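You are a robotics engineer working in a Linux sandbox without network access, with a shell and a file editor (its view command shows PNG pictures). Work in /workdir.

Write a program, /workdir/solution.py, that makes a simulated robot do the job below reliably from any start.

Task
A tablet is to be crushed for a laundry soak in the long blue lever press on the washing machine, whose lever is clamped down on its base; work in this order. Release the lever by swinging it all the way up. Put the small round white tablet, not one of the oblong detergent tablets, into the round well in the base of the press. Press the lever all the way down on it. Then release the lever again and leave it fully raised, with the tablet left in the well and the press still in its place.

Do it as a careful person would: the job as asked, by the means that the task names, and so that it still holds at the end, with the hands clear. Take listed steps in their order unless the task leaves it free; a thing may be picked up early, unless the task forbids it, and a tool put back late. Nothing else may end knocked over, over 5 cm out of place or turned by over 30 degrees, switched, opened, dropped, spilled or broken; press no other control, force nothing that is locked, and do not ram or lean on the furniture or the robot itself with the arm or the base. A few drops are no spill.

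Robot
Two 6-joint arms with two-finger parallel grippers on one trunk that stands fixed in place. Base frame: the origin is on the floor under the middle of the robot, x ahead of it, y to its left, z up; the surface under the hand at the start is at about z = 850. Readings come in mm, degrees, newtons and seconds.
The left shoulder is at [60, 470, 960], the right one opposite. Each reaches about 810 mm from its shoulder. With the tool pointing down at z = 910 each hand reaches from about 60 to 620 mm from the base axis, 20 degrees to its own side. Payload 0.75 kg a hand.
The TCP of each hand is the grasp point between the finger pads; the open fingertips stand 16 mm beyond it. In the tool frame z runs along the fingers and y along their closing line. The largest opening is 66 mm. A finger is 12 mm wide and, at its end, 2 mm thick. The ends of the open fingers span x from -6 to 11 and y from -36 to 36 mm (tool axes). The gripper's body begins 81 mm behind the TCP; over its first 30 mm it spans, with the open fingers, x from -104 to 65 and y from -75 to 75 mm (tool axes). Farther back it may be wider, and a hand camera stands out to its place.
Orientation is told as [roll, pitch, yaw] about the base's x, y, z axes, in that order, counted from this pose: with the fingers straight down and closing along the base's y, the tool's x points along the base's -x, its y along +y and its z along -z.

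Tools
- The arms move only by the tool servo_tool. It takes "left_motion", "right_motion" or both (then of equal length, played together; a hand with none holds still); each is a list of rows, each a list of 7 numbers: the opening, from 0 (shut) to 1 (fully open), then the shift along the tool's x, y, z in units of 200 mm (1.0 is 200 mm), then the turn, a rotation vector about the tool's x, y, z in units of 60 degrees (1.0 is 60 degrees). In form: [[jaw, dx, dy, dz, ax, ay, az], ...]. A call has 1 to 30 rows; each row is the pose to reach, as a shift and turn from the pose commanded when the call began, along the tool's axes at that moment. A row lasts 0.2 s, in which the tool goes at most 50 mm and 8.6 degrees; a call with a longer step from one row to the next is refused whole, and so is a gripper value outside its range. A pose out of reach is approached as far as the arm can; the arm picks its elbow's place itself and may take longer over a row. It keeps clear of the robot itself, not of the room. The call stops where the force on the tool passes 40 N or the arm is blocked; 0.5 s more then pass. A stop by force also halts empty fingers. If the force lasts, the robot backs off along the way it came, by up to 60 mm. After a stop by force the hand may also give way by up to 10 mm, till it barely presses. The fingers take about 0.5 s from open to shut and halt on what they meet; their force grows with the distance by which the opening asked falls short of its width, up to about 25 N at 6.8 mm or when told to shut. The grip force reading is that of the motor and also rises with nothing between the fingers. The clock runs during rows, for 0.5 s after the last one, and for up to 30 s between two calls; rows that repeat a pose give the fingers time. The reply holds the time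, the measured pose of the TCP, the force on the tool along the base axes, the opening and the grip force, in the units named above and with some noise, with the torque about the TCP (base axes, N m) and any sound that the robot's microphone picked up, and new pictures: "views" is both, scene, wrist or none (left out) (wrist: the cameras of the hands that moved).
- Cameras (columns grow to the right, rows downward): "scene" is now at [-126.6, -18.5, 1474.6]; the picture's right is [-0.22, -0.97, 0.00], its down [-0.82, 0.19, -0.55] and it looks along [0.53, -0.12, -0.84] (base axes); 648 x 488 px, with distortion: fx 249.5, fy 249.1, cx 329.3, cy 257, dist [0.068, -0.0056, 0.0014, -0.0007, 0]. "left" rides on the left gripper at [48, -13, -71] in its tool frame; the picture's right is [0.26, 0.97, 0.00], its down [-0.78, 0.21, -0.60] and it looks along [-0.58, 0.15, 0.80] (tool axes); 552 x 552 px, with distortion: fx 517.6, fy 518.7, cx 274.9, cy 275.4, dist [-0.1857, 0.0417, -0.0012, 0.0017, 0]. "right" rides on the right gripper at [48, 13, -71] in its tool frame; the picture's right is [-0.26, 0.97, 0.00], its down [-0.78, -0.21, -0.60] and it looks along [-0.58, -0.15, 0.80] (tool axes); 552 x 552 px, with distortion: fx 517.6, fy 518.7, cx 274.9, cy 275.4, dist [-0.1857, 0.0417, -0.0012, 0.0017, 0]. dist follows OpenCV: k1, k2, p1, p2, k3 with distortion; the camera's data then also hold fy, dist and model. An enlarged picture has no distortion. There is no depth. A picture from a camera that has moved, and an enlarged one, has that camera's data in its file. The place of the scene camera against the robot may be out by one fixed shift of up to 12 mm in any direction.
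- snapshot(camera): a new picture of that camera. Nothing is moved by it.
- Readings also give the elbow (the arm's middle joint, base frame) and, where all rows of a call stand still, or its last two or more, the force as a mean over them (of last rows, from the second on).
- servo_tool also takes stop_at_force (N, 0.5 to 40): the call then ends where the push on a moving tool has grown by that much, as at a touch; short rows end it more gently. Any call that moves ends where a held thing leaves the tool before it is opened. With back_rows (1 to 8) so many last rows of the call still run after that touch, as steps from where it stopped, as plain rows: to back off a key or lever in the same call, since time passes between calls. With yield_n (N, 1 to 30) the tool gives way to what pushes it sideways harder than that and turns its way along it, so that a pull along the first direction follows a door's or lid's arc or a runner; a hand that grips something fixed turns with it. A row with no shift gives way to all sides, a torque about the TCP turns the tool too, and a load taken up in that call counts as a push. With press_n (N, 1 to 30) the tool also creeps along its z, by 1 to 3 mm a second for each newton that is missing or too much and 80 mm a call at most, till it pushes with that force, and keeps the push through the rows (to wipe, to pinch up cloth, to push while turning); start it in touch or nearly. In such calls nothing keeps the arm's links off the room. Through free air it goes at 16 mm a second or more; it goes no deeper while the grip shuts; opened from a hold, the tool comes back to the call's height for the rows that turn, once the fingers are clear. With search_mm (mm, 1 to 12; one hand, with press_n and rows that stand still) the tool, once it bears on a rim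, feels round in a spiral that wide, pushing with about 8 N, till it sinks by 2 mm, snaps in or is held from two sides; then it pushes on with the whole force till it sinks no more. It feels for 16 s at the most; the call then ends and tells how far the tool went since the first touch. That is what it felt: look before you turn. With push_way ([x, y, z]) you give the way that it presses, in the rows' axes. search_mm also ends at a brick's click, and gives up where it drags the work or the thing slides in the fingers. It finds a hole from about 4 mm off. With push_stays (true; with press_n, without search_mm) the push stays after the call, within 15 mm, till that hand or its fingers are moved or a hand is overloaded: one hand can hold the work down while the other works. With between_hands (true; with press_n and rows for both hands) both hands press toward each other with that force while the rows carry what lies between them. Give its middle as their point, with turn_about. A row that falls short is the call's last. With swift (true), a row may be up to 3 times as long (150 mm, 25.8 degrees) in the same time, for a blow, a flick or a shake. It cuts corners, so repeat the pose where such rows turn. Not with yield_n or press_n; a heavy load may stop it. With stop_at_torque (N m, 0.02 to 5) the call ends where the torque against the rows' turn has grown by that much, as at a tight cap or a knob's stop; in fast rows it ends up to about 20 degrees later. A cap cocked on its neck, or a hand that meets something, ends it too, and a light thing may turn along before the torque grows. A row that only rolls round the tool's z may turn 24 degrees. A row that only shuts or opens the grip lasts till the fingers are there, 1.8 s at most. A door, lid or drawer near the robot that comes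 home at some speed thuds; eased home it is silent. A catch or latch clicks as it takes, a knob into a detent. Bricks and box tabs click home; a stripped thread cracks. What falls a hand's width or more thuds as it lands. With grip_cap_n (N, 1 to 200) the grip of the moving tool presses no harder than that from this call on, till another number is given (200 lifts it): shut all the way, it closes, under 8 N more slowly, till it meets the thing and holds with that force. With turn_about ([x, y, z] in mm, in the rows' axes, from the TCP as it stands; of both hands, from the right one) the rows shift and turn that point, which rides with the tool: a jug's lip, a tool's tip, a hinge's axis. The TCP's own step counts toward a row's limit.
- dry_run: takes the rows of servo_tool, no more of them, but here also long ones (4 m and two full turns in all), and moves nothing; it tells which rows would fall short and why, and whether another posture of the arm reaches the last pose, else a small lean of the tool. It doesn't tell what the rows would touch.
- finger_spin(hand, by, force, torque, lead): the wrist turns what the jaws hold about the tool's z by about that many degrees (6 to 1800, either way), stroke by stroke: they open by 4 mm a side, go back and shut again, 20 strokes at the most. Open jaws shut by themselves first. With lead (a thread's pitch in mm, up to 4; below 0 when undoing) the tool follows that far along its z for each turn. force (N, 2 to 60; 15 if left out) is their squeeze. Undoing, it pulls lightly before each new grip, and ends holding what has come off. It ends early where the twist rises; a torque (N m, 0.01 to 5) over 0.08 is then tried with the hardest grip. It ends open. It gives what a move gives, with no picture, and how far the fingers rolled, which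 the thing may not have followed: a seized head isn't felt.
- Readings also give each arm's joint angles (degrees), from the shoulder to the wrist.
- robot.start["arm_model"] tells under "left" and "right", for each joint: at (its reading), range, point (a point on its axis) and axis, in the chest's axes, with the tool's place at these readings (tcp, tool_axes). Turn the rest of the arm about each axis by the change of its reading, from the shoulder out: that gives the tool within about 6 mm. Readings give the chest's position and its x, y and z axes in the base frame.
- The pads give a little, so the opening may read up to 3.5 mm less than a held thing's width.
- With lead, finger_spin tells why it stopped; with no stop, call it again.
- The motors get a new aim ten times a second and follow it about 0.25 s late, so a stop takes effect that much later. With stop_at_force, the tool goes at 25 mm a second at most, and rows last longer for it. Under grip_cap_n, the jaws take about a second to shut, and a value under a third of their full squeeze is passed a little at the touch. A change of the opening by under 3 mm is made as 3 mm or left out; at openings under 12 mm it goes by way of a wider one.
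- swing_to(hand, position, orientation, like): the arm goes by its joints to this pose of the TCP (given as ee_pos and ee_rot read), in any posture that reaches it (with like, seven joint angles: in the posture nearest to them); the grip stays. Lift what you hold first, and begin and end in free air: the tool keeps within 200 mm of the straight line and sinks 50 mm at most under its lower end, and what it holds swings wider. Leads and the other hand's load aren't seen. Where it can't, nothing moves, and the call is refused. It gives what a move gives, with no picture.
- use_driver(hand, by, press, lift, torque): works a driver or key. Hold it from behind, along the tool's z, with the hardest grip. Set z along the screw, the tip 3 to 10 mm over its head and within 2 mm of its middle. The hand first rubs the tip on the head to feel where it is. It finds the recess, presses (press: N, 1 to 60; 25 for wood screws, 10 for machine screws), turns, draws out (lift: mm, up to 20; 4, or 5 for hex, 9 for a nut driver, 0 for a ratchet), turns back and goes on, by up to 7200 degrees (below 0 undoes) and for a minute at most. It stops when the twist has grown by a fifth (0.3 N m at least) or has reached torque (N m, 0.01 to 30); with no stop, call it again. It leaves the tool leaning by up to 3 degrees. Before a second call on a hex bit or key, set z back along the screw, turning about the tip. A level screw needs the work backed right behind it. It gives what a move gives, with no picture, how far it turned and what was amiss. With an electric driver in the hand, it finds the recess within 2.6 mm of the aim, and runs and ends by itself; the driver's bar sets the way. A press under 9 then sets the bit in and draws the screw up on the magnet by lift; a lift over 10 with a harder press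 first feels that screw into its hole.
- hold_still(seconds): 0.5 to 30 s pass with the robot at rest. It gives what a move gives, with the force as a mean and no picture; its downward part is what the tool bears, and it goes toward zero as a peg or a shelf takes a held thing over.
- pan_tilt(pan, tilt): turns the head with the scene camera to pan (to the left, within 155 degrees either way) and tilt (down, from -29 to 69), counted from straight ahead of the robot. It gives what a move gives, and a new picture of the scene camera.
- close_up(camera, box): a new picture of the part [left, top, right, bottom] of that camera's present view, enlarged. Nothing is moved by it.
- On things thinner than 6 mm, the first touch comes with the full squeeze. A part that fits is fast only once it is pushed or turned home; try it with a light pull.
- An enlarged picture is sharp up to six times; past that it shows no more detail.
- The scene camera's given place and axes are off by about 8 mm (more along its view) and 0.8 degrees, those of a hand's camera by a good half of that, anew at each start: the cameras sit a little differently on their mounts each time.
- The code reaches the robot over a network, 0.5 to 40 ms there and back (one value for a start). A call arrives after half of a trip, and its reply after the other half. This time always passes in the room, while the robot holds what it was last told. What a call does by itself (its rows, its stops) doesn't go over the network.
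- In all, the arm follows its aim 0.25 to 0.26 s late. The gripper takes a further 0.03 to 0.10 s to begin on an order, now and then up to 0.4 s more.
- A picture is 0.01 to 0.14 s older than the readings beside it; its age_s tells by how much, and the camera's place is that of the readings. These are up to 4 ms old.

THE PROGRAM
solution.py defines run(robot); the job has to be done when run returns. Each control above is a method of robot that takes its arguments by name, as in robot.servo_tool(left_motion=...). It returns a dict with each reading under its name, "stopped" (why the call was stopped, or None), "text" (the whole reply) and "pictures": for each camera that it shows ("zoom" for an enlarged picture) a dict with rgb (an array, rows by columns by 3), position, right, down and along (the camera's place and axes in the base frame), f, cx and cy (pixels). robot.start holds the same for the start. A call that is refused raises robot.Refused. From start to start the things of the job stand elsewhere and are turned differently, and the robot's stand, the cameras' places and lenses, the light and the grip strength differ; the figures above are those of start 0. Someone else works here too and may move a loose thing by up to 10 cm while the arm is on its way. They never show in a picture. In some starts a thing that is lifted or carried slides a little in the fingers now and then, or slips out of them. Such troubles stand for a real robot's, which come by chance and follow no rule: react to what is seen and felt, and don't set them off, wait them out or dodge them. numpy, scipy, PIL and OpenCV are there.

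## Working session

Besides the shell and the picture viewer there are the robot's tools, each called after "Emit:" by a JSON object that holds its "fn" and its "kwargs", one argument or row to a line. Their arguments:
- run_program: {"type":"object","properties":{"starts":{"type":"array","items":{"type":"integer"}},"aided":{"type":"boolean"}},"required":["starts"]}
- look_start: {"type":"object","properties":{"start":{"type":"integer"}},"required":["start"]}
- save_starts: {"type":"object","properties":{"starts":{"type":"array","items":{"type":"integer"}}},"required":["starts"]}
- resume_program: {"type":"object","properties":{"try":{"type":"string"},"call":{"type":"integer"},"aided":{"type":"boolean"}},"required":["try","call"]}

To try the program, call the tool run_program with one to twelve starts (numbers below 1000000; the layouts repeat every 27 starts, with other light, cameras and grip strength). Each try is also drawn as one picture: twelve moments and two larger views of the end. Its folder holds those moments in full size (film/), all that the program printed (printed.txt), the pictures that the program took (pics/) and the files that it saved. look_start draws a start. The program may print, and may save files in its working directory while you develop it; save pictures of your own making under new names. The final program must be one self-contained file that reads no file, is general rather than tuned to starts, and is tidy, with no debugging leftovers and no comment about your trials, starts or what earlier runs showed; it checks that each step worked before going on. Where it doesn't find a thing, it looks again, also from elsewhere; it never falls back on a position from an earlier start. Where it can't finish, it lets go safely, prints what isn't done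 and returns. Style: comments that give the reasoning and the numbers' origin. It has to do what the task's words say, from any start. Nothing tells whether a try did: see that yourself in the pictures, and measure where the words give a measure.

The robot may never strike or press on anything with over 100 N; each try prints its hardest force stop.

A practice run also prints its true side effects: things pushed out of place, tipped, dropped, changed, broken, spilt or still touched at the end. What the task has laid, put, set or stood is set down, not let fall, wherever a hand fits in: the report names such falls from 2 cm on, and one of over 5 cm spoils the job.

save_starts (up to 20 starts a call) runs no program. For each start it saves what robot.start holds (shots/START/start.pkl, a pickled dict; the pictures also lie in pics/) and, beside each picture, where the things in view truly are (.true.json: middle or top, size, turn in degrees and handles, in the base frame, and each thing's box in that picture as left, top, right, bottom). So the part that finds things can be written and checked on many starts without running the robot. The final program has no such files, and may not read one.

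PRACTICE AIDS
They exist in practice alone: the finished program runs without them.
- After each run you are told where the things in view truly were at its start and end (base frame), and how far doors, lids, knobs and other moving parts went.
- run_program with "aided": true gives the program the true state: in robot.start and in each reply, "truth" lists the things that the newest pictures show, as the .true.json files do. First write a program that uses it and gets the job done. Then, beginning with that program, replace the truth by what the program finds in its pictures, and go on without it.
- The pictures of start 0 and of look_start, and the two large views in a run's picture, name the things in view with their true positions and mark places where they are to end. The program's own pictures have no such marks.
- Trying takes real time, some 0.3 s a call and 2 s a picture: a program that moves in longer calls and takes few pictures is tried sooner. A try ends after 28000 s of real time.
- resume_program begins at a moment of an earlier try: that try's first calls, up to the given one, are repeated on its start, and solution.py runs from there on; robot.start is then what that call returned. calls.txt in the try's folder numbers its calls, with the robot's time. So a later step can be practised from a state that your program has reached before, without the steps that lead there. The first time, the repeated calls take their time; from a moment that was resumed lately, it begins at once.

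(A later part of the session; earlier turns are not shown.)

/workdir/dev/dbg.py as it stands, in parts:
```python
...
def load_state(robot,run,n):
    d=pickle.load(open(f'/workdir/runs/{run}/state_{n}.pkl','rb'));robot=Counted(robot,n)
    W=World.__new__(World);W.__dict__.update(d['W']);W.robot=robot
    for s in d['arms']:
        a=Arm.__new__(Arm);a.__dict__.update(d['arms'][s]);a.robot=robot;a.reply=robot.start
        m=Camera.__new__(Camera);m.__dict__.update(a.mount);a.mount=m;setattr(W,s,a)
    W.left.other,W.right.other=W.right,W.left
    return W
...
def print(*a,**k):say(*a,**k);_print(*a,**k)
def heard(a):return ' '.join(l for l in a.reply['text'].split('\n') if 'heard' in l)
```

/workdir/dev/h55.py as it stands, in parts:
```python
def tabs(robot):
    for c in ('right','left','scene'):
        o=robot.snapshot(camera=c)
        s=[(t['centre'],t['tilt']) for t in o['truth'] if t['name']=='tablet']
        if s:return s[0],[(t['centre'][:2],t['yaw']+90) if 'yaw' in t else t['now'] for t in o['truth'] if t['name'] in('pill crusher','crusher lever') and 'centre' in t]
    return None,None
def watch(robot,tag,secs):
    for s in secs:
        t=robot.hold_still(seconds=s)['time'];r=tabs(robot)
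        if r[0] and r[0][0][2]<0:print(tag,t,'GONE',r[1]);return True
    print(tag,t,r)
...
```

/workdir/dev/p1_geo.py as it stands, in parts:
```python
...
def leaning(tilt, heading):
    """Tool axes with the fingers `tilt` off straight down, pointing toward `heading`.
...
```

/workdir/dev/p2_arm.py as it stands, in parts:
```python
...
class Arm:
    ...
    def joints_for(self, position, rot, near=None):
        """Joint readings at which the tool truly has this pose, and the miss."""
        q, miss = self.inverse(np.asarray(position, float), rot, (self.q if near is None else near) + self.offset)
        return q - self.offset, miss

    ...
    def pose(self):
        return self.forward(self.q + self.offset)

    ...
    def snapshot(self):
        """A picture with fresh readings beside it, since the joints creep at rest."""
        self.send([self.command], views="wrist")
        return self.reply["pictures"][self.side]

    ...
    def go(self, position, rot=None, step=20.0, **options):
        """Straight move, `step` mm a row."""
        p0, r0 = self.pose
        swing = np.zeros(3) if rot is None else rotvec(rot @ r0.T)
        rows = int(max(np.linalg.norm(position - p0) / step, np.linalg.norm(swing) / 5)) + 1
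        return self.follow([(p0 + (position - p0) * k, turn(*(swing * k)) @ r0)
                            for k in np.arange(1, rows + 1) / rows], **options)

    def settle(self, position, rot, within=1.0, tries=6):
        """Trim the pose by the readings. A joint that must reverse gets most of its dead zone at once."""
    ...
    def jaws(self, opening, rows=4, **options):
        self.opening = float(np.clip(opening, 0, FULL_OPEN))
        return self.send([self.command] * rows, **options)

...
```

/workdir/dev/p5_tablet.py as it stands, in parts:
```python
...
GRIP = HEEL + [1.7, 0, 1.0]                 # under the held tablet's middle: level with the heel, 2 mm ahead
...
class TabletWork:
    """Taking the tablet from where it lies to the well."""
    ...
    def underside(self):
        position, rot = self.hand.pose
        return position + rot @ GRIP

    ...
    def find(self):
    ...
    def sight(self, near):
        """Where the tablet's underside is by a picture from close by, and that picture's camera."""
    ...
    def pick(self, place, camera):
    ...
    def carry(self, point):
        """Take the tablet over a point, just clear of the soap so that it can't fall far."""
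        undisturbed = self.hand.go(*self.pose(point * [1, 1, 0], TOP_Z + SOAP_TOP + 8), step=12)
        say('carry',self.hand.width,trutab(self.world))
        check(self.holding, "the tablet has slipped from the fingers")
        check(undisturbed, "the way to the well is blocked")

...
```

Emit:
{"fn": "resume_program", "kwargs": {
  "try": "092_start24",
  "call": 68,
  "aided": true
}}

```text
start 24: the program crashed; ended at 131 s after 25 calls; force stops 0; side effects: tablet is still touched; crusher lever is still touched; picture: runs/108_start24/film.png
truly, at the start (base frame, mm): crusher lever middle [380.0, 0.0, 885.0], turned to 0.0 degrees (shut -100.0, open 0.0); tablet middle [373.0, -120.0, 879.0], turned 90.0 degrees; pill crusher top [413.0, 0.0, 863.0], turned -90.0 degrees; gall soap bar middle [373.0, -120.0, 863.0], turned 90.0 degrees; pill crusher middle [383.0, 0.0, 872.0], turned -90.0 degrees; button middle [393.0, 100.0, 852.0], turned 90.0 degrees; bottle cap middle [643.0, 20.0, 1063.0], turned -90.0 degrees; dosing cup middle [543.0, 140.0, 880.0], turned 90.0 degrees; washing machine program dial middle [299.0, -65.0, 776.0], turned to -0.0 degrees (shut 0.0, open 315.0); washing machine soap drawer middle [390.0, 116.0, 770.0], slid to 0.0 (shut 0.0, open 200.0); sponge middle [500.0, -280.0, 866.0]; washing machine power button middle [307.0, -220.0, 760.0], slid to -0.0 (shut 0.0, open 2.0); laundry liquid bottle middle [643.0, 20.0, 959.0], turned -90.0 degrees
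truly, at the end (base frame, mm): crusher lever middle [478.0, 2.0, 968.0], turned to -100.0 degrees (shut -100.0, open 0.0); tablet middle [485.0, 135.0, 998.0], turned 113.0 degrees; pill crusher top [414.0, 1.0, 863.0], turned -89.0 degrees; dosing cup middle [543.0, 140.0, 880.0], turned 90.0 degrees; button middle [393.0, 100.0, 852.0], turned 90.0 degrees; bottle cap middle [643.0, 20.0, 1063.0], turned -90.0 degrees; laundry liquid bottle middle [643.0, 20.0, 959.0], turned -90.0 degrees; pill crusher middle [384.0, 0.0, 872.0], turned -89.0 degrees; washing machine soap drawer middle [390.0, 116.0, 770.0], slid to 0.0 (shut 0.0, open 200.0); gall soap bar middle [375.0, -120.0, 863.0], turned 91.0 degrees; cleaning cloth middle [468.0, 402.0, 853.0], its own corners [[579.0, 288.0, 854.0], [584.0, 505.0, 853.0], [364.0, 512.0, 854.0], [359.0, 294.0, 853.0]], 100% lying open; washing machine program dial middle [299.0, -65.0, 776.0], turned to -0.0 degrees (shut 0.0, open 315.0); tumble dryer start button middle [287.0, 305.0, 760.0], slid to -0.0 (shut 0.0, open 2.0); detergent tablet middle [642.0, -170.0, 861.0], turned 108.0 degrees; washer tap middle [833.0, 0.0, 1020.0], turned to 90.0 degrees (shut 0.0, open 90.0); detergent tablet middle [684.0, -170.0, 861.0], turned 96.0 degrees
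truly, parts that move: crusher lever turns from -100 (shut) to 0 (open) degrees: 0 at the start, -100 to 0 on the way, -100 at the end; washing machine program dial turns from 0 (shut) to 315 (open) degrees: -0 at the start, -0 to -0 on the way, -0 at the end; washing machine soap drawer slides from 0 (shut) to 200 (open) mm: 0 at the start, 0 to 0 on the way, 0 at the end; washing machine power button slides from 0 (shut) to 2 (open) mm: -0 at the start, -0 to -0 on the way, -0 at the end; tumble dryer start button slides from 0 (shut) to 2 (open) mm: -0 at the start, -0 to -0 on the way, -0 at the end; washing machine start button slides from 0 (shut) to 2 (open) mm: -0 at the start, -0 to -0 on the way, -0 at the end; washer tap turns from 0 (shut) to 90 (open) degrees: 90 at the start, 90 to 90 on the way, 90 at the end
Traceback (most recent call last):
  File "solution.py", line 1459, in run
    R.go(np.array([380,60,1100.]),rot);R.go(cup+[-60,0,80]-rot@GRIP,rot);R.go(cup-rot@GRIP,rot,step=10);R.settle(cup-rot@GRIP,rot)
                                                                         ~~~~^^^^^^^^^^^^^^^^^^^^^^^^^^
  File "solution.py", line 324, in go
    return self.follow([(p0 + (position - p0) * k, turn(*(swing * k)) @ r0)
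           ~~~~~~~~~~~^^^^^^^^^^^^^^^^^^^^^^^^^^^^^^^^^^^^^^^^^^^^^^^^^^^^^
  File "solution.py", line 301, in follow
    check(miss < 6, f"the {self.side} hand can't reach {np.round(position)}")
    ~~~~~^^^^^^^^^^^^^^^^^^^^^^^^^^^^^^^^^^^^^^^^^^^^^^^^^^^^^^^^^^^^^^^^^^^^
  File "solution.py", line 28, in check
    raise Slip(complaint)
<run_path>.Slip: the right hand can't reach [534. 129. 934.]
```

```bash
cd /workdir/dev; for f in e54 e55 e56 e57 e58 e59 e60 e61; do echo "== $f"; cat $f.py; done; cd ../runs; for d in 09[4-9]_* 10[0-7]_*; do echo "== $d"; cat $d/printed.txt | cut -c1-220 | head -30; done
```

```text
== e54

def tabs(robot):
    for c in ('right','left','scene'):
        o=robot.snapshot(camera=c)
        s=[(t['centre'],t['tilt']) for t in o['truth'] if t['name']=='tablet']
        if s:return s[0],[(t['centre'][:2],t['yaw']+90) for t in o['truth'] if t['name']=='pill crusher' and 'centre' in t]
    return None,None
def watch(robot,tag,secs):
    for s in secs:
        t=robot.hold_still(seconds=s)['time'];r=tabs(robot)
        if r[0] and r[0][0][2]<0:print(tag,t,'GONE',r[1]);return True
    print(tag,t,r)
def run(robot):
    W=load_state(robot,'093_start33',104);L=W.left
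    if watch(robot,'start',[1,5]):return
    h=Hold(W,AT_FRONT);h.pin()
    if watch(robot,'pinned',[1,5]):return
    for d in ([10,0],[-20,0],[20,0],[-10,15],[0,-15]):
        W.state[W.HOME]+=d;h.recentre()
        if watch(robot,f'drag {d}',[.5,2,5]):return
    robot.servo_tool(left_motion=[[0,0,0,-.1*k,0,0,0] for k in range(1,6)])
    if watch(robot,'jerk',[.5,1,2,5,10,20,30]):return
== e55
def run(robot):
    robot.servo_tool(right_motion=[[1,0,0,-.1*k,0,0,0] for k in range(1,7)])
    robot.servo_tool(right_motion=[[1,.15*k,0,0,0,0,0] for k in range(1,7)])
    if watch(robot,'pinned',[1,5,10,20]):return
    mv(robot,'left',[0,0,45],15,0)
    if watch(robot,'lifted',[.5,1,2,5,10,20,30]):return
    mv(robot,'left',[0,80,60],10,0)
    if watch(robot,'away',[.5,1,2,5,10,20,30]):return
== e56
def run(robot):
    if watch(robot,'at once',[.5]):return
    if watch(robot,'lifted',[1,2,5,10,20]):return
    for i in range(8):
        o=mv(robot,'left',[0,15,20],3,0)
        if watch(robot,f'away {o["left_ee_pos"]} {o["right_ee_pos"]}',[.5,3]):return
    if watch(robot,'far',[5,10,30,30]):return
== e57

def run(robot):
    W=load_state(robot,'093_start33',104);L=W.left
    h=Hold(W,(-55,2,43,-97));h.pin();h.rest(14)
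    R=from_rpy(L.reply['left_ee_rot'])
    for amp,n in ((6,2),(12,2),(20,2),(20,1),(20,1),(28,1),(28,1),(28,1)):
        seq=([amp*k/n for k in range(1,n+1)]+[amp*k/n for k in range(n-1,-1,-1)])
        seq=((seq+[-v for v in seq])*8)[:24]
        o=robot.servo_tool(left_motion=[[0,*(np.array([v,0,0])@R/200),0,0,0] for v in seq])
        if watch(robot,f'shake {amp} {n} {o["stopped"]}',[.5,3]):return
== e58

def lev(robot):
    return [t['now'] for t in robot.snapshot(camera='scene')['truth'] if t['name']=='crusher lever']
def run(robot):
    import glob
    W=load_state(robot,RUN,N)
    for extra,wait in LEVELS:
        with Hold(W,AT_FRONT) as hold:
            with LeverWork(hold,-1) as work:
                aim=min(19,W.angle-1);work.stroke(aim);trail=W.angle-aim if aim>15 else trail0
                while W.angle-aim<trail+extra:
                    if aim>9:trail=min(trail,W.angle-aim)
                    aim-=2 if W.angle>14 else .35
                    work.drive([aim]*2,[1,1])
                    if heard(W.right):print(heard(W.right))
                trail0=trail
                a=lev(robot)
                if wait:robot.hold_still(seconds=wait)
                print('level',extra,'aim',round(aim,1),'felt',round(W.angle,2),'trail',round(trail,2),a,lev(robot),tabs(robot)[0])
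                work.ease_off()
            if watch(robot,' pinned',[1,4]):return
        if watch(robot,' free',[1,4,10]):return
RUN,LEVELS='093_start34',[(1.2,0),(1.2,20),(1.8,0),(2.4,0),(3.0,0),(3.6,0)]
N=151
== e59

def run(robot):
    W=load_state(robot,'093_start33',141)
    with Hold(W,AT_FRONT) as hold:
        with LeverWork(hold,-1) as work:
            work.stroke(13);work.ease_off()
    if watch(robot,'13 deg, free',[1,4,10]):return
    with Hold(W,AT_FRONT) as hold:
        with LeverWork(hold,-1) as work:
            work.press_home(8.8)
        if watch(robot,'pressed, pinned',[1,4]):return
    if watch(robot,'pressed, free',[1,4,10]):return
    with Hold(W,AT_FRONT) as hold:
        lift_lever(hold)
        if watch(robot,'raised, pinned',[1,4]):return
    if watch(robot,'raised, free',[1,4,10,30]):return
== e60
from PIL import Image
def run(robot):
    ims=[]
    for s in [0,.5,1,2,5,10]:
        if s:robot.hold_still(seconds=s)
        o=robot.close_up(camera='scene',box=[285,230,365,310]);ims.append(cv2.resize(o['pictures']['zoom']['rgb'],(300,300)))
        print(s,[t['centre'] for t in o['truth'] if t['name']=='tablet'])
    Image.fromarray(np.hstack(ims)).save('z.png')
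== e61

def run(robot):
    W=load_state(robot,'093_start33',141);L=W.left
    L.read(robot.start);L.command=L.q+SAG;L.opening=0
    ims=[]
    def z(tag):
        o=robot.close_up(camera='scene',box=[305,245,350,290]);im=cv2.resize(o['pictures']['zoom']['rgb'],(240,240))
        cv2.putText(im,tag,(5,20),0,.6,(255,0,0),2);ims.append(im)
        print(tag,[t['centre'] for t in o['truth'] if t['name']=='tablet'],L.pose[0])
    z('start');robot.hold_still(seconds=10);z('10 s')
    for i in range(3):
        L.go(L.pose[0]+6*UP);z(f'up {i}');robot.hold_still(seconds=3);z('3 s')
    Image.fromarray(np.hstack(ims)).save('z.png')
== 094_start33
right [{'name': 'crusher lever', 'centre': [441.0, -10.0, 898.0], 'handles': [[360.0, -13.0, 914.0]], 'moves': 'turns', 'axis': [0.03, -1.0, 0.0], 'pivot': [522.0, -7.0, 886.0], 'now': -9.0, 'shut_open': [-100.0, 0.0]}, 
left [{'name': 'crusher lever', 'centre': [441.0, -10.0, 898.0], 'handles': [[360.0, -13.0, 914.0]], 'moves': 'turns', 'axis': [0.03, -1.0, 0.0], 'pivot': [522.0, -7.0, 886.0], 'now': -9.0, 'shut_open': [-100.0, 0.0]}, {
scene [{'name': 'crusher lever', 'centre': [441.0, -10.0, 898.0], 'handles': [[360.0, -13.0, 914.0]], 'moves': 'turns', 'axis': [0.03, -1.0, 0.0], 'pivot': [522.0, -7.0, 886.0], 'now': -9.0, 'shut_open': [-100.0, 0.0]}, 
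time: 266.7
left_ee_pos: [378.1, 14.7, 859.3]
left_ee_rot: [-7.0, 36.4, 72.3]
left_wrist_force: [3.3, -4.3, 7.2]
left_mean force: [2.66, -3.24, 8.36]
left_wrist_torque: [-0.2, 0.23, -0.03]
left_gripper_width: 0.0
left_gripper_force: 22.6
left_joint angles: [45.4, 33.7, 0.0, 88.0, 44.2, 41.9, 90.5]
left_elbow: [212.0, 316.2, 1177.1]
right_ee_pos: [315.8, -11.7, 957.0]
right_ee_rot: [-61.5, 3.1, 90.0]
right_wrist_force: [-1.2, -1.6, 4.8]
right_mean force: [-1.3, -1.16, 4.26]
right_wrist_torque: [-0.16, 0.01, -0.38]
right_gripper_width: 65.6
right_gripper_force: 0.1
right_joint angles: [80.2, 30.4, 0.0, 86.6, -67.0, 70.9, 17.5]
right_elbow: [95.0, -270.1, 1188.9]
chest position: [-0.2, -0.1, 960.0]
chest axes: [[1.0, 0.0, 0.0001], [0.0, 1.0, 0.0001], [-0.0001, -0.0001, 1.0]]
head pan, tilt: [0.0, 45.1]
== 095_start33
right []
left []
scene []
== 096_start33
267.1 [(-9.0,), ([466.0, -8.0, 869.0], 0, 97.0)]
271.7 [(-9.0,), ([466.0, -8.0, 869.0], 0, 98.0)]
273.2 [(-9.0,), ([465.0, -8.0, 869.0], 0, 98.0)]
280.9 [(-8.9,), ([465.0, -8.0, 869.0], 0, 98.0)]
283.9 [(-8.9,), ([465.0, -8.0, 869.0], 0, 99.0)]
306.1 [(-8.8,), ([465.0, -8.0, 869.0], 0, 99.0)]
311.6 [(-8.8,), ([464.0, -8.0, 869.0], 0, 99.0)]
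333.7 [(-8.7,), ([464.0, -8.0, 869.0], 0, 99.0)]
361.3 [(-8.6,), ([463.0, -8.0, 869.0], 0, 99.0)]
394.4 [(-8.5,), ([463.0, -8.0, 869.0], 0, 99.0)]
411.0 [(-8.5,), ([462.0, -8.0, 869.0], 0, 99.0)]
422.1 [(-8.4,), ([462.0, -7.0, 869.0], 0, 99.0)]
end 438.6
== 097_start33
at once unseen
right back unseen
left back left [[431.0, 15.0, 869.0]]
right aside right [[-24700.0, 40750.0, -99997.0]]
== 098_start33
start 145.2 (([464.0, -8.0, 869.0], 0), [([440.0, -10.0], 3.0)])
pinned 168.4 (([465.0, -10.0, 869.0], 0), [([442.0, -13.0], 4.0)])
drag [10, 0] 179.9 (([474.0, -9.0, 869.0], 0), [([451.0, -12.0], 4.0)])
drag [-20, 0] 191.7 (([454.0, -7.0, 869.0], 0), [([431.0, -10.0], 4.0)])
drag [20, 0] 203.6 (([475.0, -9.0, 869.0], 0), [([451.0, -11.0], 4.0)])
drag [-10, 15] 215.3 (([465.0, 3.0, 869.0], 0), [([441.0, 2.0], 0.0)])
drag [0, -15] 227.1 (([467.0, -7.0, 869.0], 0), [([444.0, -10.0], 5.0)])
jerk 300.7 (([462.0, 2.0, 869.0], 0), [([438.0, 1.0], -1.0)])
== 099_start33
pinned 318.8 (([451.0, -17.0, 869.0], 0), [-71.1, ([428.0, -18.0], 2.0)])
lifted 395.5 (([432.0, -11.0, 869.0], 0), [-69.7, ([409.0, -13.0], 1.0)])
away 400.1 GONE [-69.7, ([399.0, 6.0], -7.0)]
== 100_start33
at once 322.0 (None, None)
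lifted 362.7 (None, None)
away [353.9, 24.5, 889.1] [384.5, -210.9, 1054.4] 369.5 (None, None)
away [353.4, 38.8, 910.3] [384.4, -211.0, 1054.8] 376.2 (None, None)
away [354.3, 53.8, 931.3] [384.3, -211.1, 1055.1] 382.9 (None, None)
away [353.9, 68.9, 951.4] [384.2, -211.0, 1055.4] 389.7 (None, None)
away [353.8, 84.0, 971.4] [384.1, -211.1, 1055.6] 396.4 (None, None)
away [353.6, 99.5, 992.2] [384.1, -211.1, 1055.8] 403.1 (None, None)
away [352.7, 115.5, 1010.2] [384.0, -211.2, 1056.1] 409.9 (None, None)
away [351.7, 131.6, 1028.0] [384.0, -211.2, 1056.3] 416.6 (None, None)
far 493.9 (None, None)
== 101_start33
shake 6 2 None 165.1 (([465.0, -10.0, 869.0], 0), [-100.0, ([441.0, -12.0], 4.0)])
shake 12 2 None 175.0 (([463.0, -10.0, 869.0], 0), [-99.7, ([439.0, -12.0], 4.0)])
shake 20 2 None 184.9 (([459.0, -11.0, 869.0], 0), [-99.6, ([435.0, -13.0], 4.0)])
shake 20 1 None 194.8 (([461.0, -10.0, 869.0], 0), [-99.7, ([437.0, -12.0], 4.0)])
shake 20 1 None 204.7 (([462.0, -10.0, 869.0], 0), [-99.8, ([437.0, -12.0], 4.0)])
shake 28 1 None 214.5 (([459.0, -12.0, 869.0], 0), [-100.0, ([435.0, -14.0], 4.0)])
shake 28 1 None 224.4 (([459.0, -12.0, 869.0], 0), [-100.0, ([435.0, -14.0], 4.0)])
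shake 28 1 None 234.2 (([460.0, -13.0, 869.0], 0), [-100.0, ([436.0, -15.0], 4.0)])
== 102_start34
level 1.2 aim 7.2 felt 9.34 trail 0.87 [-8.6] [-8.6] ([463.0, 32.0, 869.0], 3)
 pinned 271.2 (([462.0, 32.0, 869.0], 0), [-8.8, ([440.0, 32.0], 1.0)])
 free 292.9 (([462.0, 32.0, 869.0], 1), [-8.8, ([440.0, 32.0], 1.0)])
level 1.2 aim 6.8 felt 9.04 trail 0.87 [-8.3] [-7.5] ([-10723.0, 58796.0, -59997.0], 4)
 pinned 357.7 GONE [-7.8, ([440.0, 32.0], 1.0)]
== 103_start33
13 deg, free 269.0 (([466.0, -9.0, 869.0], 0), [-10.4, ([443.0, -11.0], 2.0)])
pressed, pinned 314.4 GONE [-9.5, ([444.0, -13.0], 3.0)]
== 104_start33
[368.6, -0.9, 861.6] [-13.4, 13.3, 1.4]
as is 322.9 (None, None)
right off 333.0 (None, None)
right off 343.2 (None, None)
right off 353.3 (None, None)
right off 363.4 (None, None)
== 105_start33
291.7 [371.2, -6.6, 859.3] [0.4, -1.6, -0.7] (None, None)
292.8 None
293.8 None
294.9 None
296.0 None
297.6 None
299.1 None
301.7 None
307.2 None
317.8 None
== 106_start33
0 []
0.5 []
1 []
2 []
5 []
10 []
== 107_start33
start [[466.0, -8.0, 869.0]] [400.3  16.9 878.4]
10 s [[-24700.0, 40750.0, -99997.0]] [400.3  16.9 878.4]
up 0 [[-24700.0, 40750.0, -99997.0]] [398.6  18.2 885.6]
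3 s [[-24700.0, 40750.0, -99997.0]] [398.6  18.2 885.6]
up 1 [[-24700.0, 40750.0, -99997.0]] [398.5  18.9 893.5]
3 s [[-24700.0, 40750.0, -99997.0]] [398.5  18.9 893.5]
up 2 [[-24700.0, 40750.0, -99997.0]] [397.4  19.8 901. ]
3 s [[-24700.0, 40750.0, -99997.0]] [397.4  19.8 901. ]
```

```bash
cd /workdir/dev; cat > e62.py <<'EOF'

def run(robot):
    W=load_state(robot,'092_start24',N);T=TabletWork(W);R=W.right
    place,cam=T.sight(T.find());T.pick(place,cam);T.carry(T.underside())
    R.go(R.pose[0]+[0,0,230])
    cup=np.array([540,136,925.])
    for tilt in (66,70,74,78,82,86):
        rot=leaning(tilt,50);m=R.joints_for(cup-rot@GRIP,rot)[1];print(tilt,m)
        if m<2:break
    R.go(np.array([380,60,1100.]),rot);R.go(cup+[-60,-30,80]-rot@GRIP,rot);R.go(cup-rot@GRIP,rot,step=10);R.settle(cup-rot@GRIP,rot)
    print(tabs(robot),R.width)
    R.jaws(30);print(heard(R))
    R.go(cup+[-40,-30,90]-rot@GRIP,leaning(55,50));R.jaws(66)
    for i in range(3):
        if watch(robot,'cup',[1,5,20]):break
    Image.fromarray(R.snapshot()['rgb']).save('z.png')
N=68
EOF
./mk.sh p1_geo.py p2_arm.py p3_press.py p4_lever.py p5_tablet.py p6_main.py dbg.py h55.py e62.py; sed -n 1,400p p2_arm.py; tail -5 ../runs/107_start33/calls.txt; head -3 ../runs/107_start33/calls.txt
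```

```text
# ------------------------------------------------------------------ the arms

FULL_OPEN = 66.0
# Each joint is a spring with friction. Unloaded, its command lies SAG beyond
# its reading, and DRAG farther in the direction in which it last moved
# (measured with slow staircase moves).
SAG = np.array([0.0, -1.5, -0.15, 0.0, 0.0, 0.0])
DRAG = np.array([0.2, 1.2, 0.45, 0.2, 0.3, 0.2])
STIFFNESS = np.array([2.5, 3.4, 8.0, 0.9, 2.0, 0.26])       # N m a degree: force readings against lags
# Outline of a fingertip as the hand camera sees it: tool x, distance outward
# from the gripping face, tool z (fitted to pictures of the open hand).
FINGER_OUTLINE = np.array([[11.9, 6.7, -2.0], [7.9, 0.0, 16.0], [-2.5, 0.0, 16.0], [-6.7, 0.0, -9.0]])
HEEL = np.array([-2.5, 0.0, 16.0])          # its corner away from the camera: lowest when the hand leans
# High up and off to its own side, an arm hides nothing from the scene camera.
PARK = np.array([25.0, -10.0, 85.0, 0.0, 75.0, 40.0])


def play(moves, **options):
    """Play joint commands as rows: equally many for each arm in `moves`. False if the robot stopped the call."""
    arms = list(moves)
    path, ahead = [np.array([arm.command for arm in arms])], list(np.stack([moves[arm] for arm in arms], axis=1))
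    while ahead:                            # steps are cut until each is within a row's 50 mm and 8.6 degrees
        size = np.abs(ahead[0] - path[-1]).max() / 12
        for arm, before, after in zip(arms, path[-1], ahead[0]):
            (p0, r0), (p1, r1) = arm.forward(before), arm.forward(after)
            size = max(size, np.linalg.norm(p1 - p0) / 48, np.linalg.norm(rotvec(r1 @ r0.T)) / 8.3)
        if size > 1:
            ahead[:1] = np.linspace(path[-1], ahead[0], int(size) + 2)[1:]
        else:
            path.append(ahead.pop(0))
    for first in range(1, len(path), 30):
        chunk, motions = np.array(path[first:first + 30]), {}
        for arm, commands in zip(arms, chunk.transpose(1, 0, 2)):
            p0, r0 = arm.forward(arm.command)
            rows = [[arm.opening / FULL_OPEN, *((p - p0) @ r0 / 200), *(rotvec(r0.T @ r) / 60)]
                    for p, r in map(arm.forward, commands)]
            motions[arm.side + "_motion"] = np.array(rows).tolist()
        try:
            reply = arms[0].robot.servo_tool(**motions, **options)
        except arms[0].robot.Refused as refusal:
            raise Slip(f"a move was refused ({refusal})")
        for arm, command in zip(arms, chunk[-1]):
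            arm.command = command
        for arm in (arms[0], arms[0].other):
            arm.read(reply)
            if reply["stopped"]:            # a stop resets the commands of both arms, moving or not
                arm.command = arm.q + SAG
        if reply["stopped"]:
            say(reply["stopped"][:75])
            return False
    return True


class Arm:
    """One arm, driven in joint space so that its friction can be allowed for.

    `offset` is the estimate of true minus read joint angles; the poses given
    to and returned by this class are true ones.
    """

    JOINTS = [0, 1, 3, 4, 5, 6]             # the third of the seven readings is a dummy

    def __init__(self, robot, side):
        self.robot, self.side, self.other = robot, side, None
        self.sign = 1 if side == "left" else -1
        model = robot.start["arm_model"][side]
        chest = np.array(robot.start["chest axes"]).T
        origin = np.array(robot.start["chest position"])
        self.at = np.array(model["at"])[self.JOINTS]
        self.limits = np.array(model["range"])[self.JOINTS].T + [[4], [-4]]
        self.points = np.array(model["point"])[self.JOINTS] @ chest.T + origin
        self.axes = unit(np.array(model["axis"])[self.JOINTS] @ chest.T)
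        self.tcp = chest @ model["tcp"] + origin
        u, _, vt = np.linalg.svd(chest @ np.array(model["tool_axes"]).T)
        self.tool = u @ vt
        self.shoulder = self.points[1]
        self.offset = np.zeros(6)
        self.opening = FULL_OPEN
        self.read(robot.start)
        self.command = self.q + SAG
        self.mount = Camera(robot.start["pictures"][side]).within(*self.forward(self.q))

    def read(self, reply):
        """Take in a reply. The tool's pose is told more finely than the joints, so they are refined by it."""
        self.reply = reply
        rough = np.array(reply[self.side + "_joint angles"])[self.JOINTS]
        told = np.array(reply[self.side + "_ee_pos"]), from_rpy(reply[self.side + "_ee_rot"])
        self.q = self.inverse(*told, rough, bounded=False)[0]
        self.width = reply[self.side + "_gripper_width"]
        self.force = np.array(reply[self.side + "_wrist_force"], float)
        self.torque = np.array(reply[self.side + "_wrist_torque"], float)

    def forward(self, q, jacobian=False):
        rot, shift, axes, points = np.eye(3), np.zeros(3), [], []
        for axis, point, angle in zip(self.axes, self.points, q - self.at):
            axes.append(rot @ axis)
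            points.append(rot @ point + shift)
            rot = rot @ turn(*(axis * angle))
            shift = points[-1] - rot @ point
        tcp = rot @ self.tcp + shift
        if not jacobian:
            return tcp, rot @ self.tool
        return tcp, rot @ self.tool, np.hstack([np.radians(np.cross(axes, tcp - np.array(points))), axes]).T

    def inverse(self, position, rot, q, bounded=True):
        """Joint angles near q for a pose, and by how much they miss it (a degree counts as 2 mm)."""
        weight = np.array([1, 1, 1, 2, 2, 2.0])
        for _ in range(40):
            now, now_rot, jac = self.forward(q, jacobian=True)
            miss = np.r_[position - now, rotvec(rot @ now_rot.T)] * weight
            jac = jac * weight[:, None]
            step = np.linalg.solve(jac.T @ jac + 0.02 * np.eye(6), jac.T @ miss)
            if np.abs(step).max() < 0.005:
                break
            q = q + step * min(1, 15 / np.abs(step).max())
            if bounded:
                q = np.clip(q, *self.limits)
        return q, np.linalg.norm(miss)

    def joints_for(self, position, rot, near=None):
        """Joint readings at which the tool truly has this pose, and the miss."""
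        q, miss = self.inverse(np.asarray(position, float), rot, (self.q if near is None else near) + self.offset)
        return q - self.offset, miss

    def pivot(self, q, point, position, edge):
        """Joint readings near q that put a point of the tool at a position, its jaws' faces along `edge`.

        Shoulder and elbow stay as they are, until the wrist is nearly straight. Their
        friction is ten times that of the other joints, and shows in the force reading.
        """
        q, rested = q + self.offset, [1, 2] if q[4] > 25 else [4]
        for _ in range(12):
            tcp, rot, jac = self.forward(q, jacobian=True)
            spin = np.radians(jac[3:].T)
            jac = np.column_stack([jac[:3].T + np.cross(spin, rot @ point), 100 * np.cross(spin, rot[:, 1]) @ edge]).T
            jac[:, rested] = 0
            miss = np.r_[position - tcp - rot @ point, -100 * rot[:, 1] @ edge]
            q = np.clip(q + np.linalg.solve(jac.T @ jac + 0.01 * np.eye(6), jac.T @ miss), *self.limits)
        check(np.linalg.norm(miss) < 3, "the lever is out of reach")
        return q - self.offset

    def posture_for(self, position, rot):
        """Joint readings for a pose far from the present one; the wrist roll may lie anywhere between its stops."""
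        way = position - self.shoulder
        pan = np.degrees(np.arctan2(-self.sign * way[1], way[0]))
        found = [self.joints_for(position, rot, np.array([pan, 30, 70, forearm, 60, roll]))
                 for forearm, roll in product((-70, 0, 70), (-120, 0, 120))]
        q, miss = min(found, key=lambda f: f[1] + 10 * (f[0][4] < 0))       # one wrist branch throughout
        check(miss < 6, f"the {self.side} hand can't reach {np.round(position)}")
        return q

    @property
    def pose(self):
        return self.forward(self.q + self.offset)

    def camera(self, picture, offset=None):
        position, rot = self.forward(self.q + (self.offset if offset is None else offset))
        return Camera(picture, position + rot @ self.mount.position, rot @ self.mount.axes)

    def snapshot(self):
        """A picture with fresh readings beside it, since the joints creep at rest."""
        self.send([self.command], views="wrist")
        return self.reply["pictures"][self.side]

    def send(self, commands, **options):
        return play({self: commands}, **options)

    def strain(self, q, force, at=(0, 0, 0), torque=0):
        """How far the commands must lie beyond the joints for a point of the tool to push and twist (N mm) so hard."""
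        _, rot, jac = self.forward(q + self.offset, jacobian=True)
        return (np.degrees(jac[:3]).T @ force + jac[3:].T @ (np.cross(rot @ at, force) + torque)) / 1000 / STIFFNESS

    def follow(self, poses, **options):
        """Pass through true poses, one a row, each joint led by the lag that its direction of travel needs."""
        path = [self.q]
        for position, rot in poses:
            q, miss = self.joints_for(position, rot, path[-1])
            check(miss < 6, f"the {self.side} hand can't reach {np.round(position)}")
            path.append(q)
        return self.track(path[1:], **options)

    def travel(self, goal, **options):
        """Straight move in joint space, some degrees a row."""
        rows = int((np.abs(goal - self.q) / [3, 3, 4, 6, 6, 8]).max()) + 1
        return self.track(np.linspace(self.q, goal, rows + 1)[1:], **options)

    def track(self, path, **options):
        q, lag, commands = self.q, self.command - self.q, []
        for ahead in path:
            # A tenth of the dead zone's travel is enough to call it a reversal.
            lag = np.clip(lag + 10 * (ahead - q), SAG - DRAG, SAG + DRAG)
            commands.append(ahead + lag)
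            q = ahead
        return self.send(commands + commands[-1:], **options)

    def go(self, position, rot=None, step=20.0, **options):
        """Straight move, `step` mm a row."""
        p0, r0 = self.pose
        swing = np.zeros(3) if rot is None else rotvec(rot @ r0.T)
        rows = int(max(np.linalg.norm(position - p0) / step, np.linalg.norm(swing) / 5)) + 1
        return self.follow([(p0 + (position - p0) * k, turn(*(swing * k)) @ r0)
                            for k in np.arange(1, rows + 1) / rows], **options)

    def settle(self, position, rot, within=1.0, tries=6):
        """Trim the pose by the readings. A joint that must reverse gets most of its dead zone at once."""
        goal = self.joints_for(position, rot)[0]
        for _ in range(tries):
            if np.linalg.norm(self.pose[0] - position) < within:
                return True
            error, lag = goal - self.q, self.command - self.q
            way = np.sign(error) * (np.abs(error) > 0.05)
            lag = np.where(way * (lag - SAG) < 0.7 * DRAG * np.abs(way), SAG + 0.7 * DRAG * way, lag)
            lag = np.clip(lag, SAG - 1.3 * DRAG - 0.3, SAG + 1.3 * DRAG + 0.3)
            if not self.send([goal + lag] * 2):
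                break
        return np.linalg.norm(self.pose[0] - position) < within

    def jaws(self, opening, rows=4, **options):
        self.opening = float(np.clip(opening, 0, FULL_OPEN))
        return self.send([self.command] * rows, **options)

    def swing(self, q):
        """Joint move through free air. Its goal is absolute, so the commanded pose is known again after it."""
        position, rot = self.forward(q)
        try:
            self.read(self.robot.swing_to(hand=self.side, position=position.tolist(), orientation=to_rpy(rot).tolist(),
                                          like=np.insert(q, 2, 0.0).tolist()))
            self.command = q
        except self.robot.Refused:
            check(self.travel(q), f"the {self.side} arm is blocked")

    def park(self):
        self.opening = FULL_OPEN
        self.travel(PARK)
        self.swing(PARK)

    def finger_lines(self, width):
        """Points on the outline of both fingertips, and the outline's direction at them."""
        points, ways = [], []
        for side in (-1, 1):
            corners = (FINGER_OUTLINE + [0, width / 2, 0]) * [1, side, 1]
            for a, b, count in zip(corners, corners[1:], (10, 5, 10)):
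                points += [a + (b - a) * t for t in np.linspace(0.15, 0.85, count)]
                ways += [side * (b - a)] * count
        return np.array(points), np.array(ways)

    def find_mount(self, pictures):
        """Measure where the camera sits against the fingertips, from pictures of the open hand.

        The mount is off by several millimetres, more than the tablet is
        thick. The fingers are black in every picture, so the brightest of all
        shows them against something light.
        """
        bright = gaussian_filter(np.max([p["rgb"].max(axis=2) for p in pictures], axis=0).astype(float), 1)
        points, ways = self.finger_lines(self.width)
        error, spread = np.zeros(6), np.array([3.5, 3.0, 5.0, 0.3, 0.3, 0.3])
        for reach in (50, 25, 12, 6):
            camera = self.mount.nudged(error)
            pixels = camera.project(points)
            normals = unit(camera.project(points + 0.01 * ways) - pixels) @ [[0, 1], [-1, 0]]
            found, edges = find_steps(bright, pixels, normals, reach, 6,
                                      lambda a, b: (sample(bright, a) < 105) & (sample(bright, b) > 90))

            def misfit(e):
                return np.r_[((self.mount.nudged(e).project(points) - edges) * normals).sum(axis=1)[found], e / spread]

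            error = least_squares(misfit, error, loss="soft_l1", f_scale=reach / 6).x
        fitting = (np.abs(misfit(error)[:-6]) < 2).sum()
        if fitting >= 35:
            self.mount = self.mount.nudged(error)
        return fitting >= 35

    def calibrate(self):
        """Park the arm and find its camera's mount; against other backgrounds, if the first is too dark."""
        pictures = [self.robot.start["pictures"][self.side]]
        for inward in (0, 15, 30):
            self.swing(PARK + [inward, 0, 0, 0, inward, 0])
            pictures.append(self.snapshot())
            if self.find_mount(pictures):
                return
        raise Trouble(f"the {self.side} fingertips aren't to be seen")

    def finger_mask(self, shape):
        """Where the fingers cover the picture, with 6 px to spare."""
        mask = np.zeros(shape, np.uint8)
        for side in (-1, 1):
            root = [[24, 0, -40], [24, 28, -40], [-14, 0, -50], [-14, 28, -50]]
            corners = (np.vstack([FINGER_OUTLINE, root]) + [0, self.width / 2, 0]) * [1, side, 1]
            between = np.vstack([corners[[1, 2]].repeat(4, axis=0) * (1 - t) + np.tile(corners[4:], (2, 1)) * t
                                 for t in (0.3, 0.5, 0.7)])
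            pixels = self.mount.project(np.vstack([corners[:4], between]))
            cv2.fillConvexPoly(mask, cv2.convexHull(np.clip(pixels, -3000, 3000).astype(np.int32)), 1)
        return cv2.dilate(mask, np.ones((13, 13), np.uint8)).astype(float)

220 298.5 s close_up
221 299.5 s servo_tool
222 299.5 s close_up
223 303.0 s hold_still
224 303.0 s close_up
1 1.8 s swing_to
2 2.5 s servo_tool
3 4.0 s swing_to
```

Emit:
{"fn": "resume_program", "kwargs": {
  "try": "092_start24",
  "call": 68,
  "aided": true
}}

```text
start 24: the program ran to its end; ended at 228 s after 55 calls; force stops 0; side effects: pill crusher was pushed out of place; picture: runs/109_start24/film.png
truly, at the start (base frame, mm): crusher lever middle [380.0, 0.0, 885.0], turned to 0.0 degrees (shut -100.0, open 0.0); tablet middle [373.0, -120.0, 879.0], turned 90.0 degrees; pill crusher top [413.0, 0.0, 863.0], turned -90.0 degrees; gall soap bar middle [373.0, -120.0, 863.0], turned 90.0 degrees; pill crusher middle [383.0, 0.0, 872.0], turned -90.0 degrees; button middle [393.0, 100.0, 852.0], turned 90.0 degrees; bottle cap middle [643.0, 20.0, 1063.0], turned -90.0 degrees; dosing cup middle [543.0, 140.0, 880.0], turned 90.0 degrees; washing machine program dial middle [299.0, -65.0, 776.0], turned to -0.0 degrees (shut 0.0, open 315.0); washing machine soap drawer middle [390.0, 116.0, 770.0], slid to 0.0 (shut 0.0, open 200.0); sponge middle [500.0, -280.0, 866.0]; washing machine power button middle [307.0, -220.0, 760.0], slid to -0.0 (shut 0.0, open 2.0); laundry liquid bottle middle [643.0, 20.0, 959.0], turned -90.0 degrees
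truly, at the end (base frame, mm): crusher lever middle [551.0, 20.0, 968.0], turned to -100.0 degrees (shut -100.0, open 0.0); tablet middle [538.0, 137.0, 857.0], turned -31.0 degrees; pill crusher top [488.0, 10.0, 863.0], turned -81.0 degrees; bottle cap middle [643.0, 20.0, 1063.0], turned -90.0 degrees; dosing cup middle [543.0, 140.0, 880.0], turned 90.0 degrees; laundry liquid bottle middle [643.0, 20.0, 959.0], turned -90.0 degrees; pill crusher middle [459.0, 5.0, 872.0], turned -81.0 degrees; button middle [393.0, 100.0, 852.0], turned 90.0 degrees; washing machine soap drawer middle [390.0, 116.0, 770.0], slid to 0.0 (shut 0.0, open 200.0); gall soap bar middle [373.0, -117.0, 863.0], turned 90.0 degrees; cleaning cloth middle [468.0, 402.0, 853.0], its own corners [[579.0, 288.0, 854.0], [584.0, 505.0, 853.0], [364.0, 512.0, 854.0], [359.0, 294.0, 853.0]], 100% lying open; detergent tablet middle [642.0, -170.0, 861.0], turned 108.0 degrees; washer tap middle [833.0, 0.0, 1020.0], turned to 90.0 degrees (shut 0.0, open 90.0); washing machine program dial middle [299.0, -65.0, 776.0], turned to -0.0 degrees (shut 0.0, open 315.0); detergent tablet middle [684.0, -170.0, 861.0], turned 96.0 degrees; tablet tub middle [663.0, -200.0, 872.0], turned 90.0 degrees
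truly, parts that move: crusher lever turns from -100 (shut) to 0 (open) degrees: 0 at the start, -100 to 0 on the way, -100 at the end; washing machine program dial turns from 0 (shut) to 315 (open) degrees: -0 at the start, -0 to -0 on the way, -0 at the end; washing machine soap drawer slides from 0 (shut) to 200 (open) mm: 0 at the start, 0 to 0 on the way, 0 at the end; washing machine power button slides from 0 (shut) to 2 (open) mm: -0 at the start, -0 to -0 on the way, -0 at the end; spray bottle trigger turns from 0 (shut) to 20 (open) degrees: -0 at the start, -0 to -0 on the way, -0 at the end; washing machine start button slides from 0 (shut) to 2 (open) mm: -0 at the start, -0 to -0 on the way, -0 at the end; washer tap turns from 0 (shut) to 90 (open) degrees: 90 at the start, 90 to 90 on the way, 90 at the end
66 0.0017958912657904562
(([545.0, 134.0, 932.0], 36), [-100.0, ([463.0, 9.0], 10.0)]) 16.9

cup 172.6 (([538.0, 137.0, 857.0], 0), [-100.0, ([459.0, 5.0], 9.0)])
cup 200.2 (([538.0, 137.0, 857.0], 0), [-100.0, ([459.0, 5.0], 9.0)])
cup 227.7 (([538.0, 137.0, 857.0], 0), [-100.0, ([459.0, 5.0], 9.0)])
```

```bash
cd /workdir/runs; ls 093_start33 107_start33 072*; cat 093_start33/log.txt | tail -60 | cut -c1-160
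```

```text
072_start0:
calls.txt
film
film.png
fit_01_scene.png
fit_02_right.png
fit_03_left.png
fit_04_left.png
fit_05_right.png
fit_06_right.png
fit_07_right.png
fit_08_right.png
fit_09_right.png
fit_10_left.png
fit_11_left.png
fit_12_right.png
fit_13_right.png
fit_14_right.png
fit_15_left.png
fit_16_left.png
fit_17_right.png
fit_18_right.png
fit_19_right.png
fit_20_right.png
look_01.pkl
look_02.pkl
look_03.pkl
look_04.pkl
look_05.pkl
look_06.pkl
look_07.pkl
look_08.pkl
look_09.pkl
look_10.pkl
look_11.pkl
look_12.pkl
look_13.pkl
look_14.pkl
look_15.pkl
look_16.pkl
look_17.pkl
look_18.pkl
look_19.pkl
look_20.pkl
pics
printed.txt
solution.py
state_114.pkl
state_125.pkl
state_161.pkl
state_177.pkl
state_208.pkl
state_30.pkl
state_60.pkl
state_79.pkl
state_98.pkl
tab_01.pkl
tab_01.png
tab_02.pkl
tab_02.png
tab_03.pkl
tab_03.png
tab_04.pkl
tab_04.png
tab_05.pkl
tab_05.png

072_start16:
calls.txt
film
film.png
fit_01_scene.png
fit_02_right.png
fit_03_left.png
fit_04_left.png
fit_05_scene.png
fit_06_right.png
fit_07_left.png
fit_08_left.png
fit_09_right.png
fit_10_right.png
fit_11_scene.png
fit_12_right.png
fit_13_left.png
fit_14_left.png
fit_15_right.png
fit_16_right.png
fit_17_scene.png
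fit_18_right.png
fit_19_left.png
fit_20_left.png
fit_21_right.png
fit_22_right.png
fit_23_scene.png
fit_24_right.png
fit_25_left.png
fit_26_left.png
fit_27_right.png
fit_28_right.png
fit_29_scene.png
fit_30_right.png
fit_31_left.png
fit_32_left.png
fit_33_right.png
fit_34_right.png
fit_35_scene.png
fit_36_right.png
look_01.pkl
look_02.pkl
look_03.pkl
look_04.pkl
look_05.pkl
look_06.pkl
look_07.pkl
look_08.pkl
look_09.pkl
look_10.pkl
look_11.pkl
look_12.pkl
look_13.pkl
look_14.pkl
look_15.pkl
look_16.pkl
look_17.pkl
look_18.pkl
look_19.pkl
look_20.pkl
look_21.pkl
look_22.pkl
look_23.pkl
look_24.pkl
look_25.pkl
look_26.pkl
look_27.pkl
look_28.pkl
look_29.pkl
look_30.pkl
look_31.pkl
look_32.pkl
look_33.pkl
look_34.pkl
look_35.pkl
look_36.pkl
pics
printed.txt
solution.py
state_65.pkl

072_start24:
calls.txt
film
film.png
fit_01_scene.png
fit_02_right.png
fit_03_left.png
fit_04_left.png
fit_05_right.png
fit_06_right.png
fit_07_right.png
fit_08_right.png
fit_09_right.png
fit_10_left.png
fit_11_left.png
fit_12_right.png
fit_13_right.png
fit_14_right.png
fit_15_left.png
fit_16_left.png
fit_17_right.png
fit_18_right.png
fit_19_right.png
fit_20_right.png
look_01.pkl
look_02.pkl
look_03.pkl
look_04.pkl
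look_05.pkl
look_06.pkl
look_07.pkl
look_08.pkl
look_09.pkl
look_10.pkl
look_11.pkl
look_12.pkl
look_13.pkl
look_14.pkl
look_15.pkl
look_16.pkl
look_17.pkl
look_18.pkl
look_19.pkl
look_20.pkl
pics
printed.txt
solution.py
state_100.pkl
state_120.pkl
state_132.pkl
state_169.pkl
state_185.pkl
state_217.pkl
state_34.pkl
state_65.pkl
state_83.pkl
tab_01.pkl
tab_01.png
tab_02.pkl
tab_02.png
tab_03.pkl
tab_03.png
tab_04.pkl
tab_04.png
tab_05.pkl
tab_05.png

093_start33:
calls.txt
film
film.png
fit_01_S.jpg
fit_02_s.jpg
fit_03_l.jpg
fit_04_l.jpg
fit_05_r.jpg
fit_06_r.jpg
fit_07_s.jpg
fit_08_r.jpg
fit_09_r.jpg
fit_10_l.jpg
fit_11_l.jpg
fit_12_r.jpg
fit_13_r.jpg
fit_14_s.jpg
fit_15_l.jpg
fit_16_l.jpg
fit_17_r.jpg
fit_18_r.jpg
fit_19_s.jpg
fit_20_r.jpg
fit_21_r.jpg
fit_22_s.jpg
fit_23_r.jpg
fit_24_S.jpg
fit_25_s.jpg
fit_26_r.jpg
fit_27_S.jpg
fit_28_s.jpg
fit_29_r.jpg
fit_30_S.jpg
fit_31_s.jpg
fit_32_r.jpg
fit_33_S.jpg
fit_34_s.jpg
fit_35_r.jpg
fit_36_S.jpg
fit_37_s.jpg
fit_38_r.jpg
fit_39_S.jpg
fit_40_s.jpg
log.txt
pics
printed.txt
solution.py
state_104.pkl
state_14.pkl
state_141.pkl
state_253.pkl
state_67.pkl
tab_01.jpg
tab_01.pkl
tab_02.jpg
tab_02.pkl
tab_03.jpg
tab_03.pkl
tab_04.jpg
tab_04.pkl
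tab_05.jpg
tab_05.pkl
tab_06.jpg
tab_06.pkl
tab_07.jpg
tab_07.pkl
tab_08.jpg
tab_08.pkl
tab_09.jpg
tab_09.pkl

107_start33:
calls.txt
film
film.png
log.txt
pics
printed.txt
solution.py
z.png
>105.0 felt 101.34 f3603 H[1.2 0.6 0.2] F37,29 L-100.0 P448,-13/6 
side view 100.8 [ 8.4 -5. ] 4.7 L-100.0 P450,-15/4
drag [-8.4  5. ] [-9.2  5.8 -0. ] L-100.0 P440,-10/3
[67] seek 0.74 [  -6.1 -124.5   16. ]
sight 0.78 [ -21.9 -116.2   29. ] 26.0 T[430.0, -128.0, 879.0]/0
approach [(0, (30, -18)), (0, (30, 20)), (0, (30, -40)), (0, (15, -40)), (0, (35, 45)), (0, (15, 45))]
close 0.81 [-1.  -0.5  3. ]
down 4 [ 1.4 -0.1  2. ] [ 0.4  1.2 10.5]
grip 17.0 8.8 [ 1.5 -0.1  2.6]
carry 17.0 T[431.0, -127.0, 888.0]/1
carry 17.0 T[464.0, -7.0, 882.0]/1
down 4 [0.4 0.3 0.9] [-11.1 -14.7   6.3]
seat 0.6 [24.   1.3 19. ] T[464.0, -8.0, 869.0]/0 L-100.0 P440,-10/3
[104] goal 8.776303772473725
pin [49.7 28.  12.9]
>72.0 felt 71.36 f3603 H[-0.9 -0.6  0.3] F26,34 L-72.0 P440,-12/2 
>38.0 felt 37.59 f3434 H[-0.6 -0.2  0.1] F19,32 L-37.4 P439,-12/2 
side view 37.3 [-3.5 -3.3] 2.1 L-36.8 P439,-13/2
[141] pin [-43.8  20.4  13.7]
drag [3.8 3.3] [4.  5.  0.1] L-35.5 P443,-11/2
>18.8 felt 19.92 f3325 H[0.2 0.2 0.2] F20,30 L-18.4 P443,-10/2 
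>16.8 felt 17.92 f3325 H[0.1 0.  0. ] F21,30 L-16.4 P443,-10/2 
>14.8 felt 15.67 f3325 H[-0.  -0.  -0.1] F19,30 L-14.2 P443,-10/2 
>12.8 felt 13.50 f3325 H[0. 0. 0.] F20,30 L-12.0 P443,-10/2 
>12.1 felt 12.87 f3325 H[0. 0. 0.] F20,30 L-11.3 P443,-10/2 
>11.4 felt 12.05 f3325 H[0. 0. 0.] F20,30 L-10.5 P443,-10/2 
>10.7 felt 11.91 f3325 H[0. 0. 0.] F21,31 L-10.4 P443,-10/2 
>10.0 felt 11.13 f3325 H[ 0.  0. -0.] F21,30 L-9.7 P443,-10/2 
>9.3 felt 10.63 f3325 H[-0.1  0.1 -0. ] F24,29 L-9.2 P443,-10/2 
>8.6 felt 10.10 f3325 H[-0. -0. -0.] F19,30 L-8.7 P443,-10/2 
>7.9 felt 10.00 f3325 H[ 0.   0.  -0.1] F23,30 L-8.6 P443,-10/2 
side view 9.2 [-0.5 -0.1] 2.2 L-9.0 P442,-10/2
>38.0 felt 37.94 f3325 H[ 0.2 -0.1  0.1] F22,31 L-37.8 P442,-10/2 
>72.0 felt 71.35 f3340 H[0.5 0.3 0.2] F24,31 L-71.7 P442,-10/2 
pin [-53.3   1.2  12.9]
stopped in row 11 (right hand): the force on the tool passed its limit at 4
>105.0 felt 98.14 f3511 H[ 1.1  0.4 -0. ] F6,3 L-100.0 P447,-12/3 
pin [-54.3   2.1  13.4]
>105.0 felt 104.23 f3511 H[ 0.4 -0.2  0.1] F26,31 L-100.0 P459,-12/8 
side view 101.1 [16.7 -2.3] 8.1 L-100.0 P459,-13/8
drag [-16.7   2.3] [-17.4   2.4  -0.3] L-100.0 P442,-11/8
[253] seat 0.31 [ 38.9 -10.1  19. ] T[-24700.0, 40750.0, -99997.0]/0 L-100.0 P441,-10/7
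the tablet isn't seen in the well; looking again
side view 100.5 [ 1.5 -1.8] 7.8 L-100.0 P441,-10/7
seat 0.32 [ 36.7 -21.1  19. ] T[-24700.0, 40750.0, -99997.0]/0 L-100.0 P441,-10/7
the tablet isn't seen in the well; looking again
side view 100.7 [ 1.5 -2. ] 7.7 L-100.0 P441,-10/7
seat 0.3 [20.6 -9.8 19. ] T[-24700.0, 40750.0, -99997.0]/0 L-100.0 P441,-10/7
the tablet isn't seen in the well; looking again
side view 100.7 [ 1.5 -2. ] 7.6 L-100.0 P441,-10/7
seat 0.3 [40.6 -3.9 19. ] T[-24700.0, 40750.0, -99997.0]/0 L-100.0 P441,-10/7
the tablet isn't seen in the well; looking again
side view 100.7 [ 1.5 -2. ] 7.6 L-100.0 P441,-10/7
seat 0.31 [ 36.5 -11.5  19. ] T[-24700.0, 40750.0, -99997.0]/0 L-100.0 P441,-10/7
the tablet isn't seen in the well; looking again
side view 100.8 [ 1.5 -2. ] 7.6 L-100.0 P441,-10/7
seat 0.3 [ 36.5 -12.   19. ] T[-24700.0, 40750.0, -99997.0]/0 L-100.0 P441,-10/7
the tablet isn't seen in the well; looking again
side view 100.8 [ 1.6 -2. ] 7.6 L-100.0 P441,-10/7
Stopped, as the tablet isn't seen in the well. Not done: see that the tablet has stayed in the well.
```

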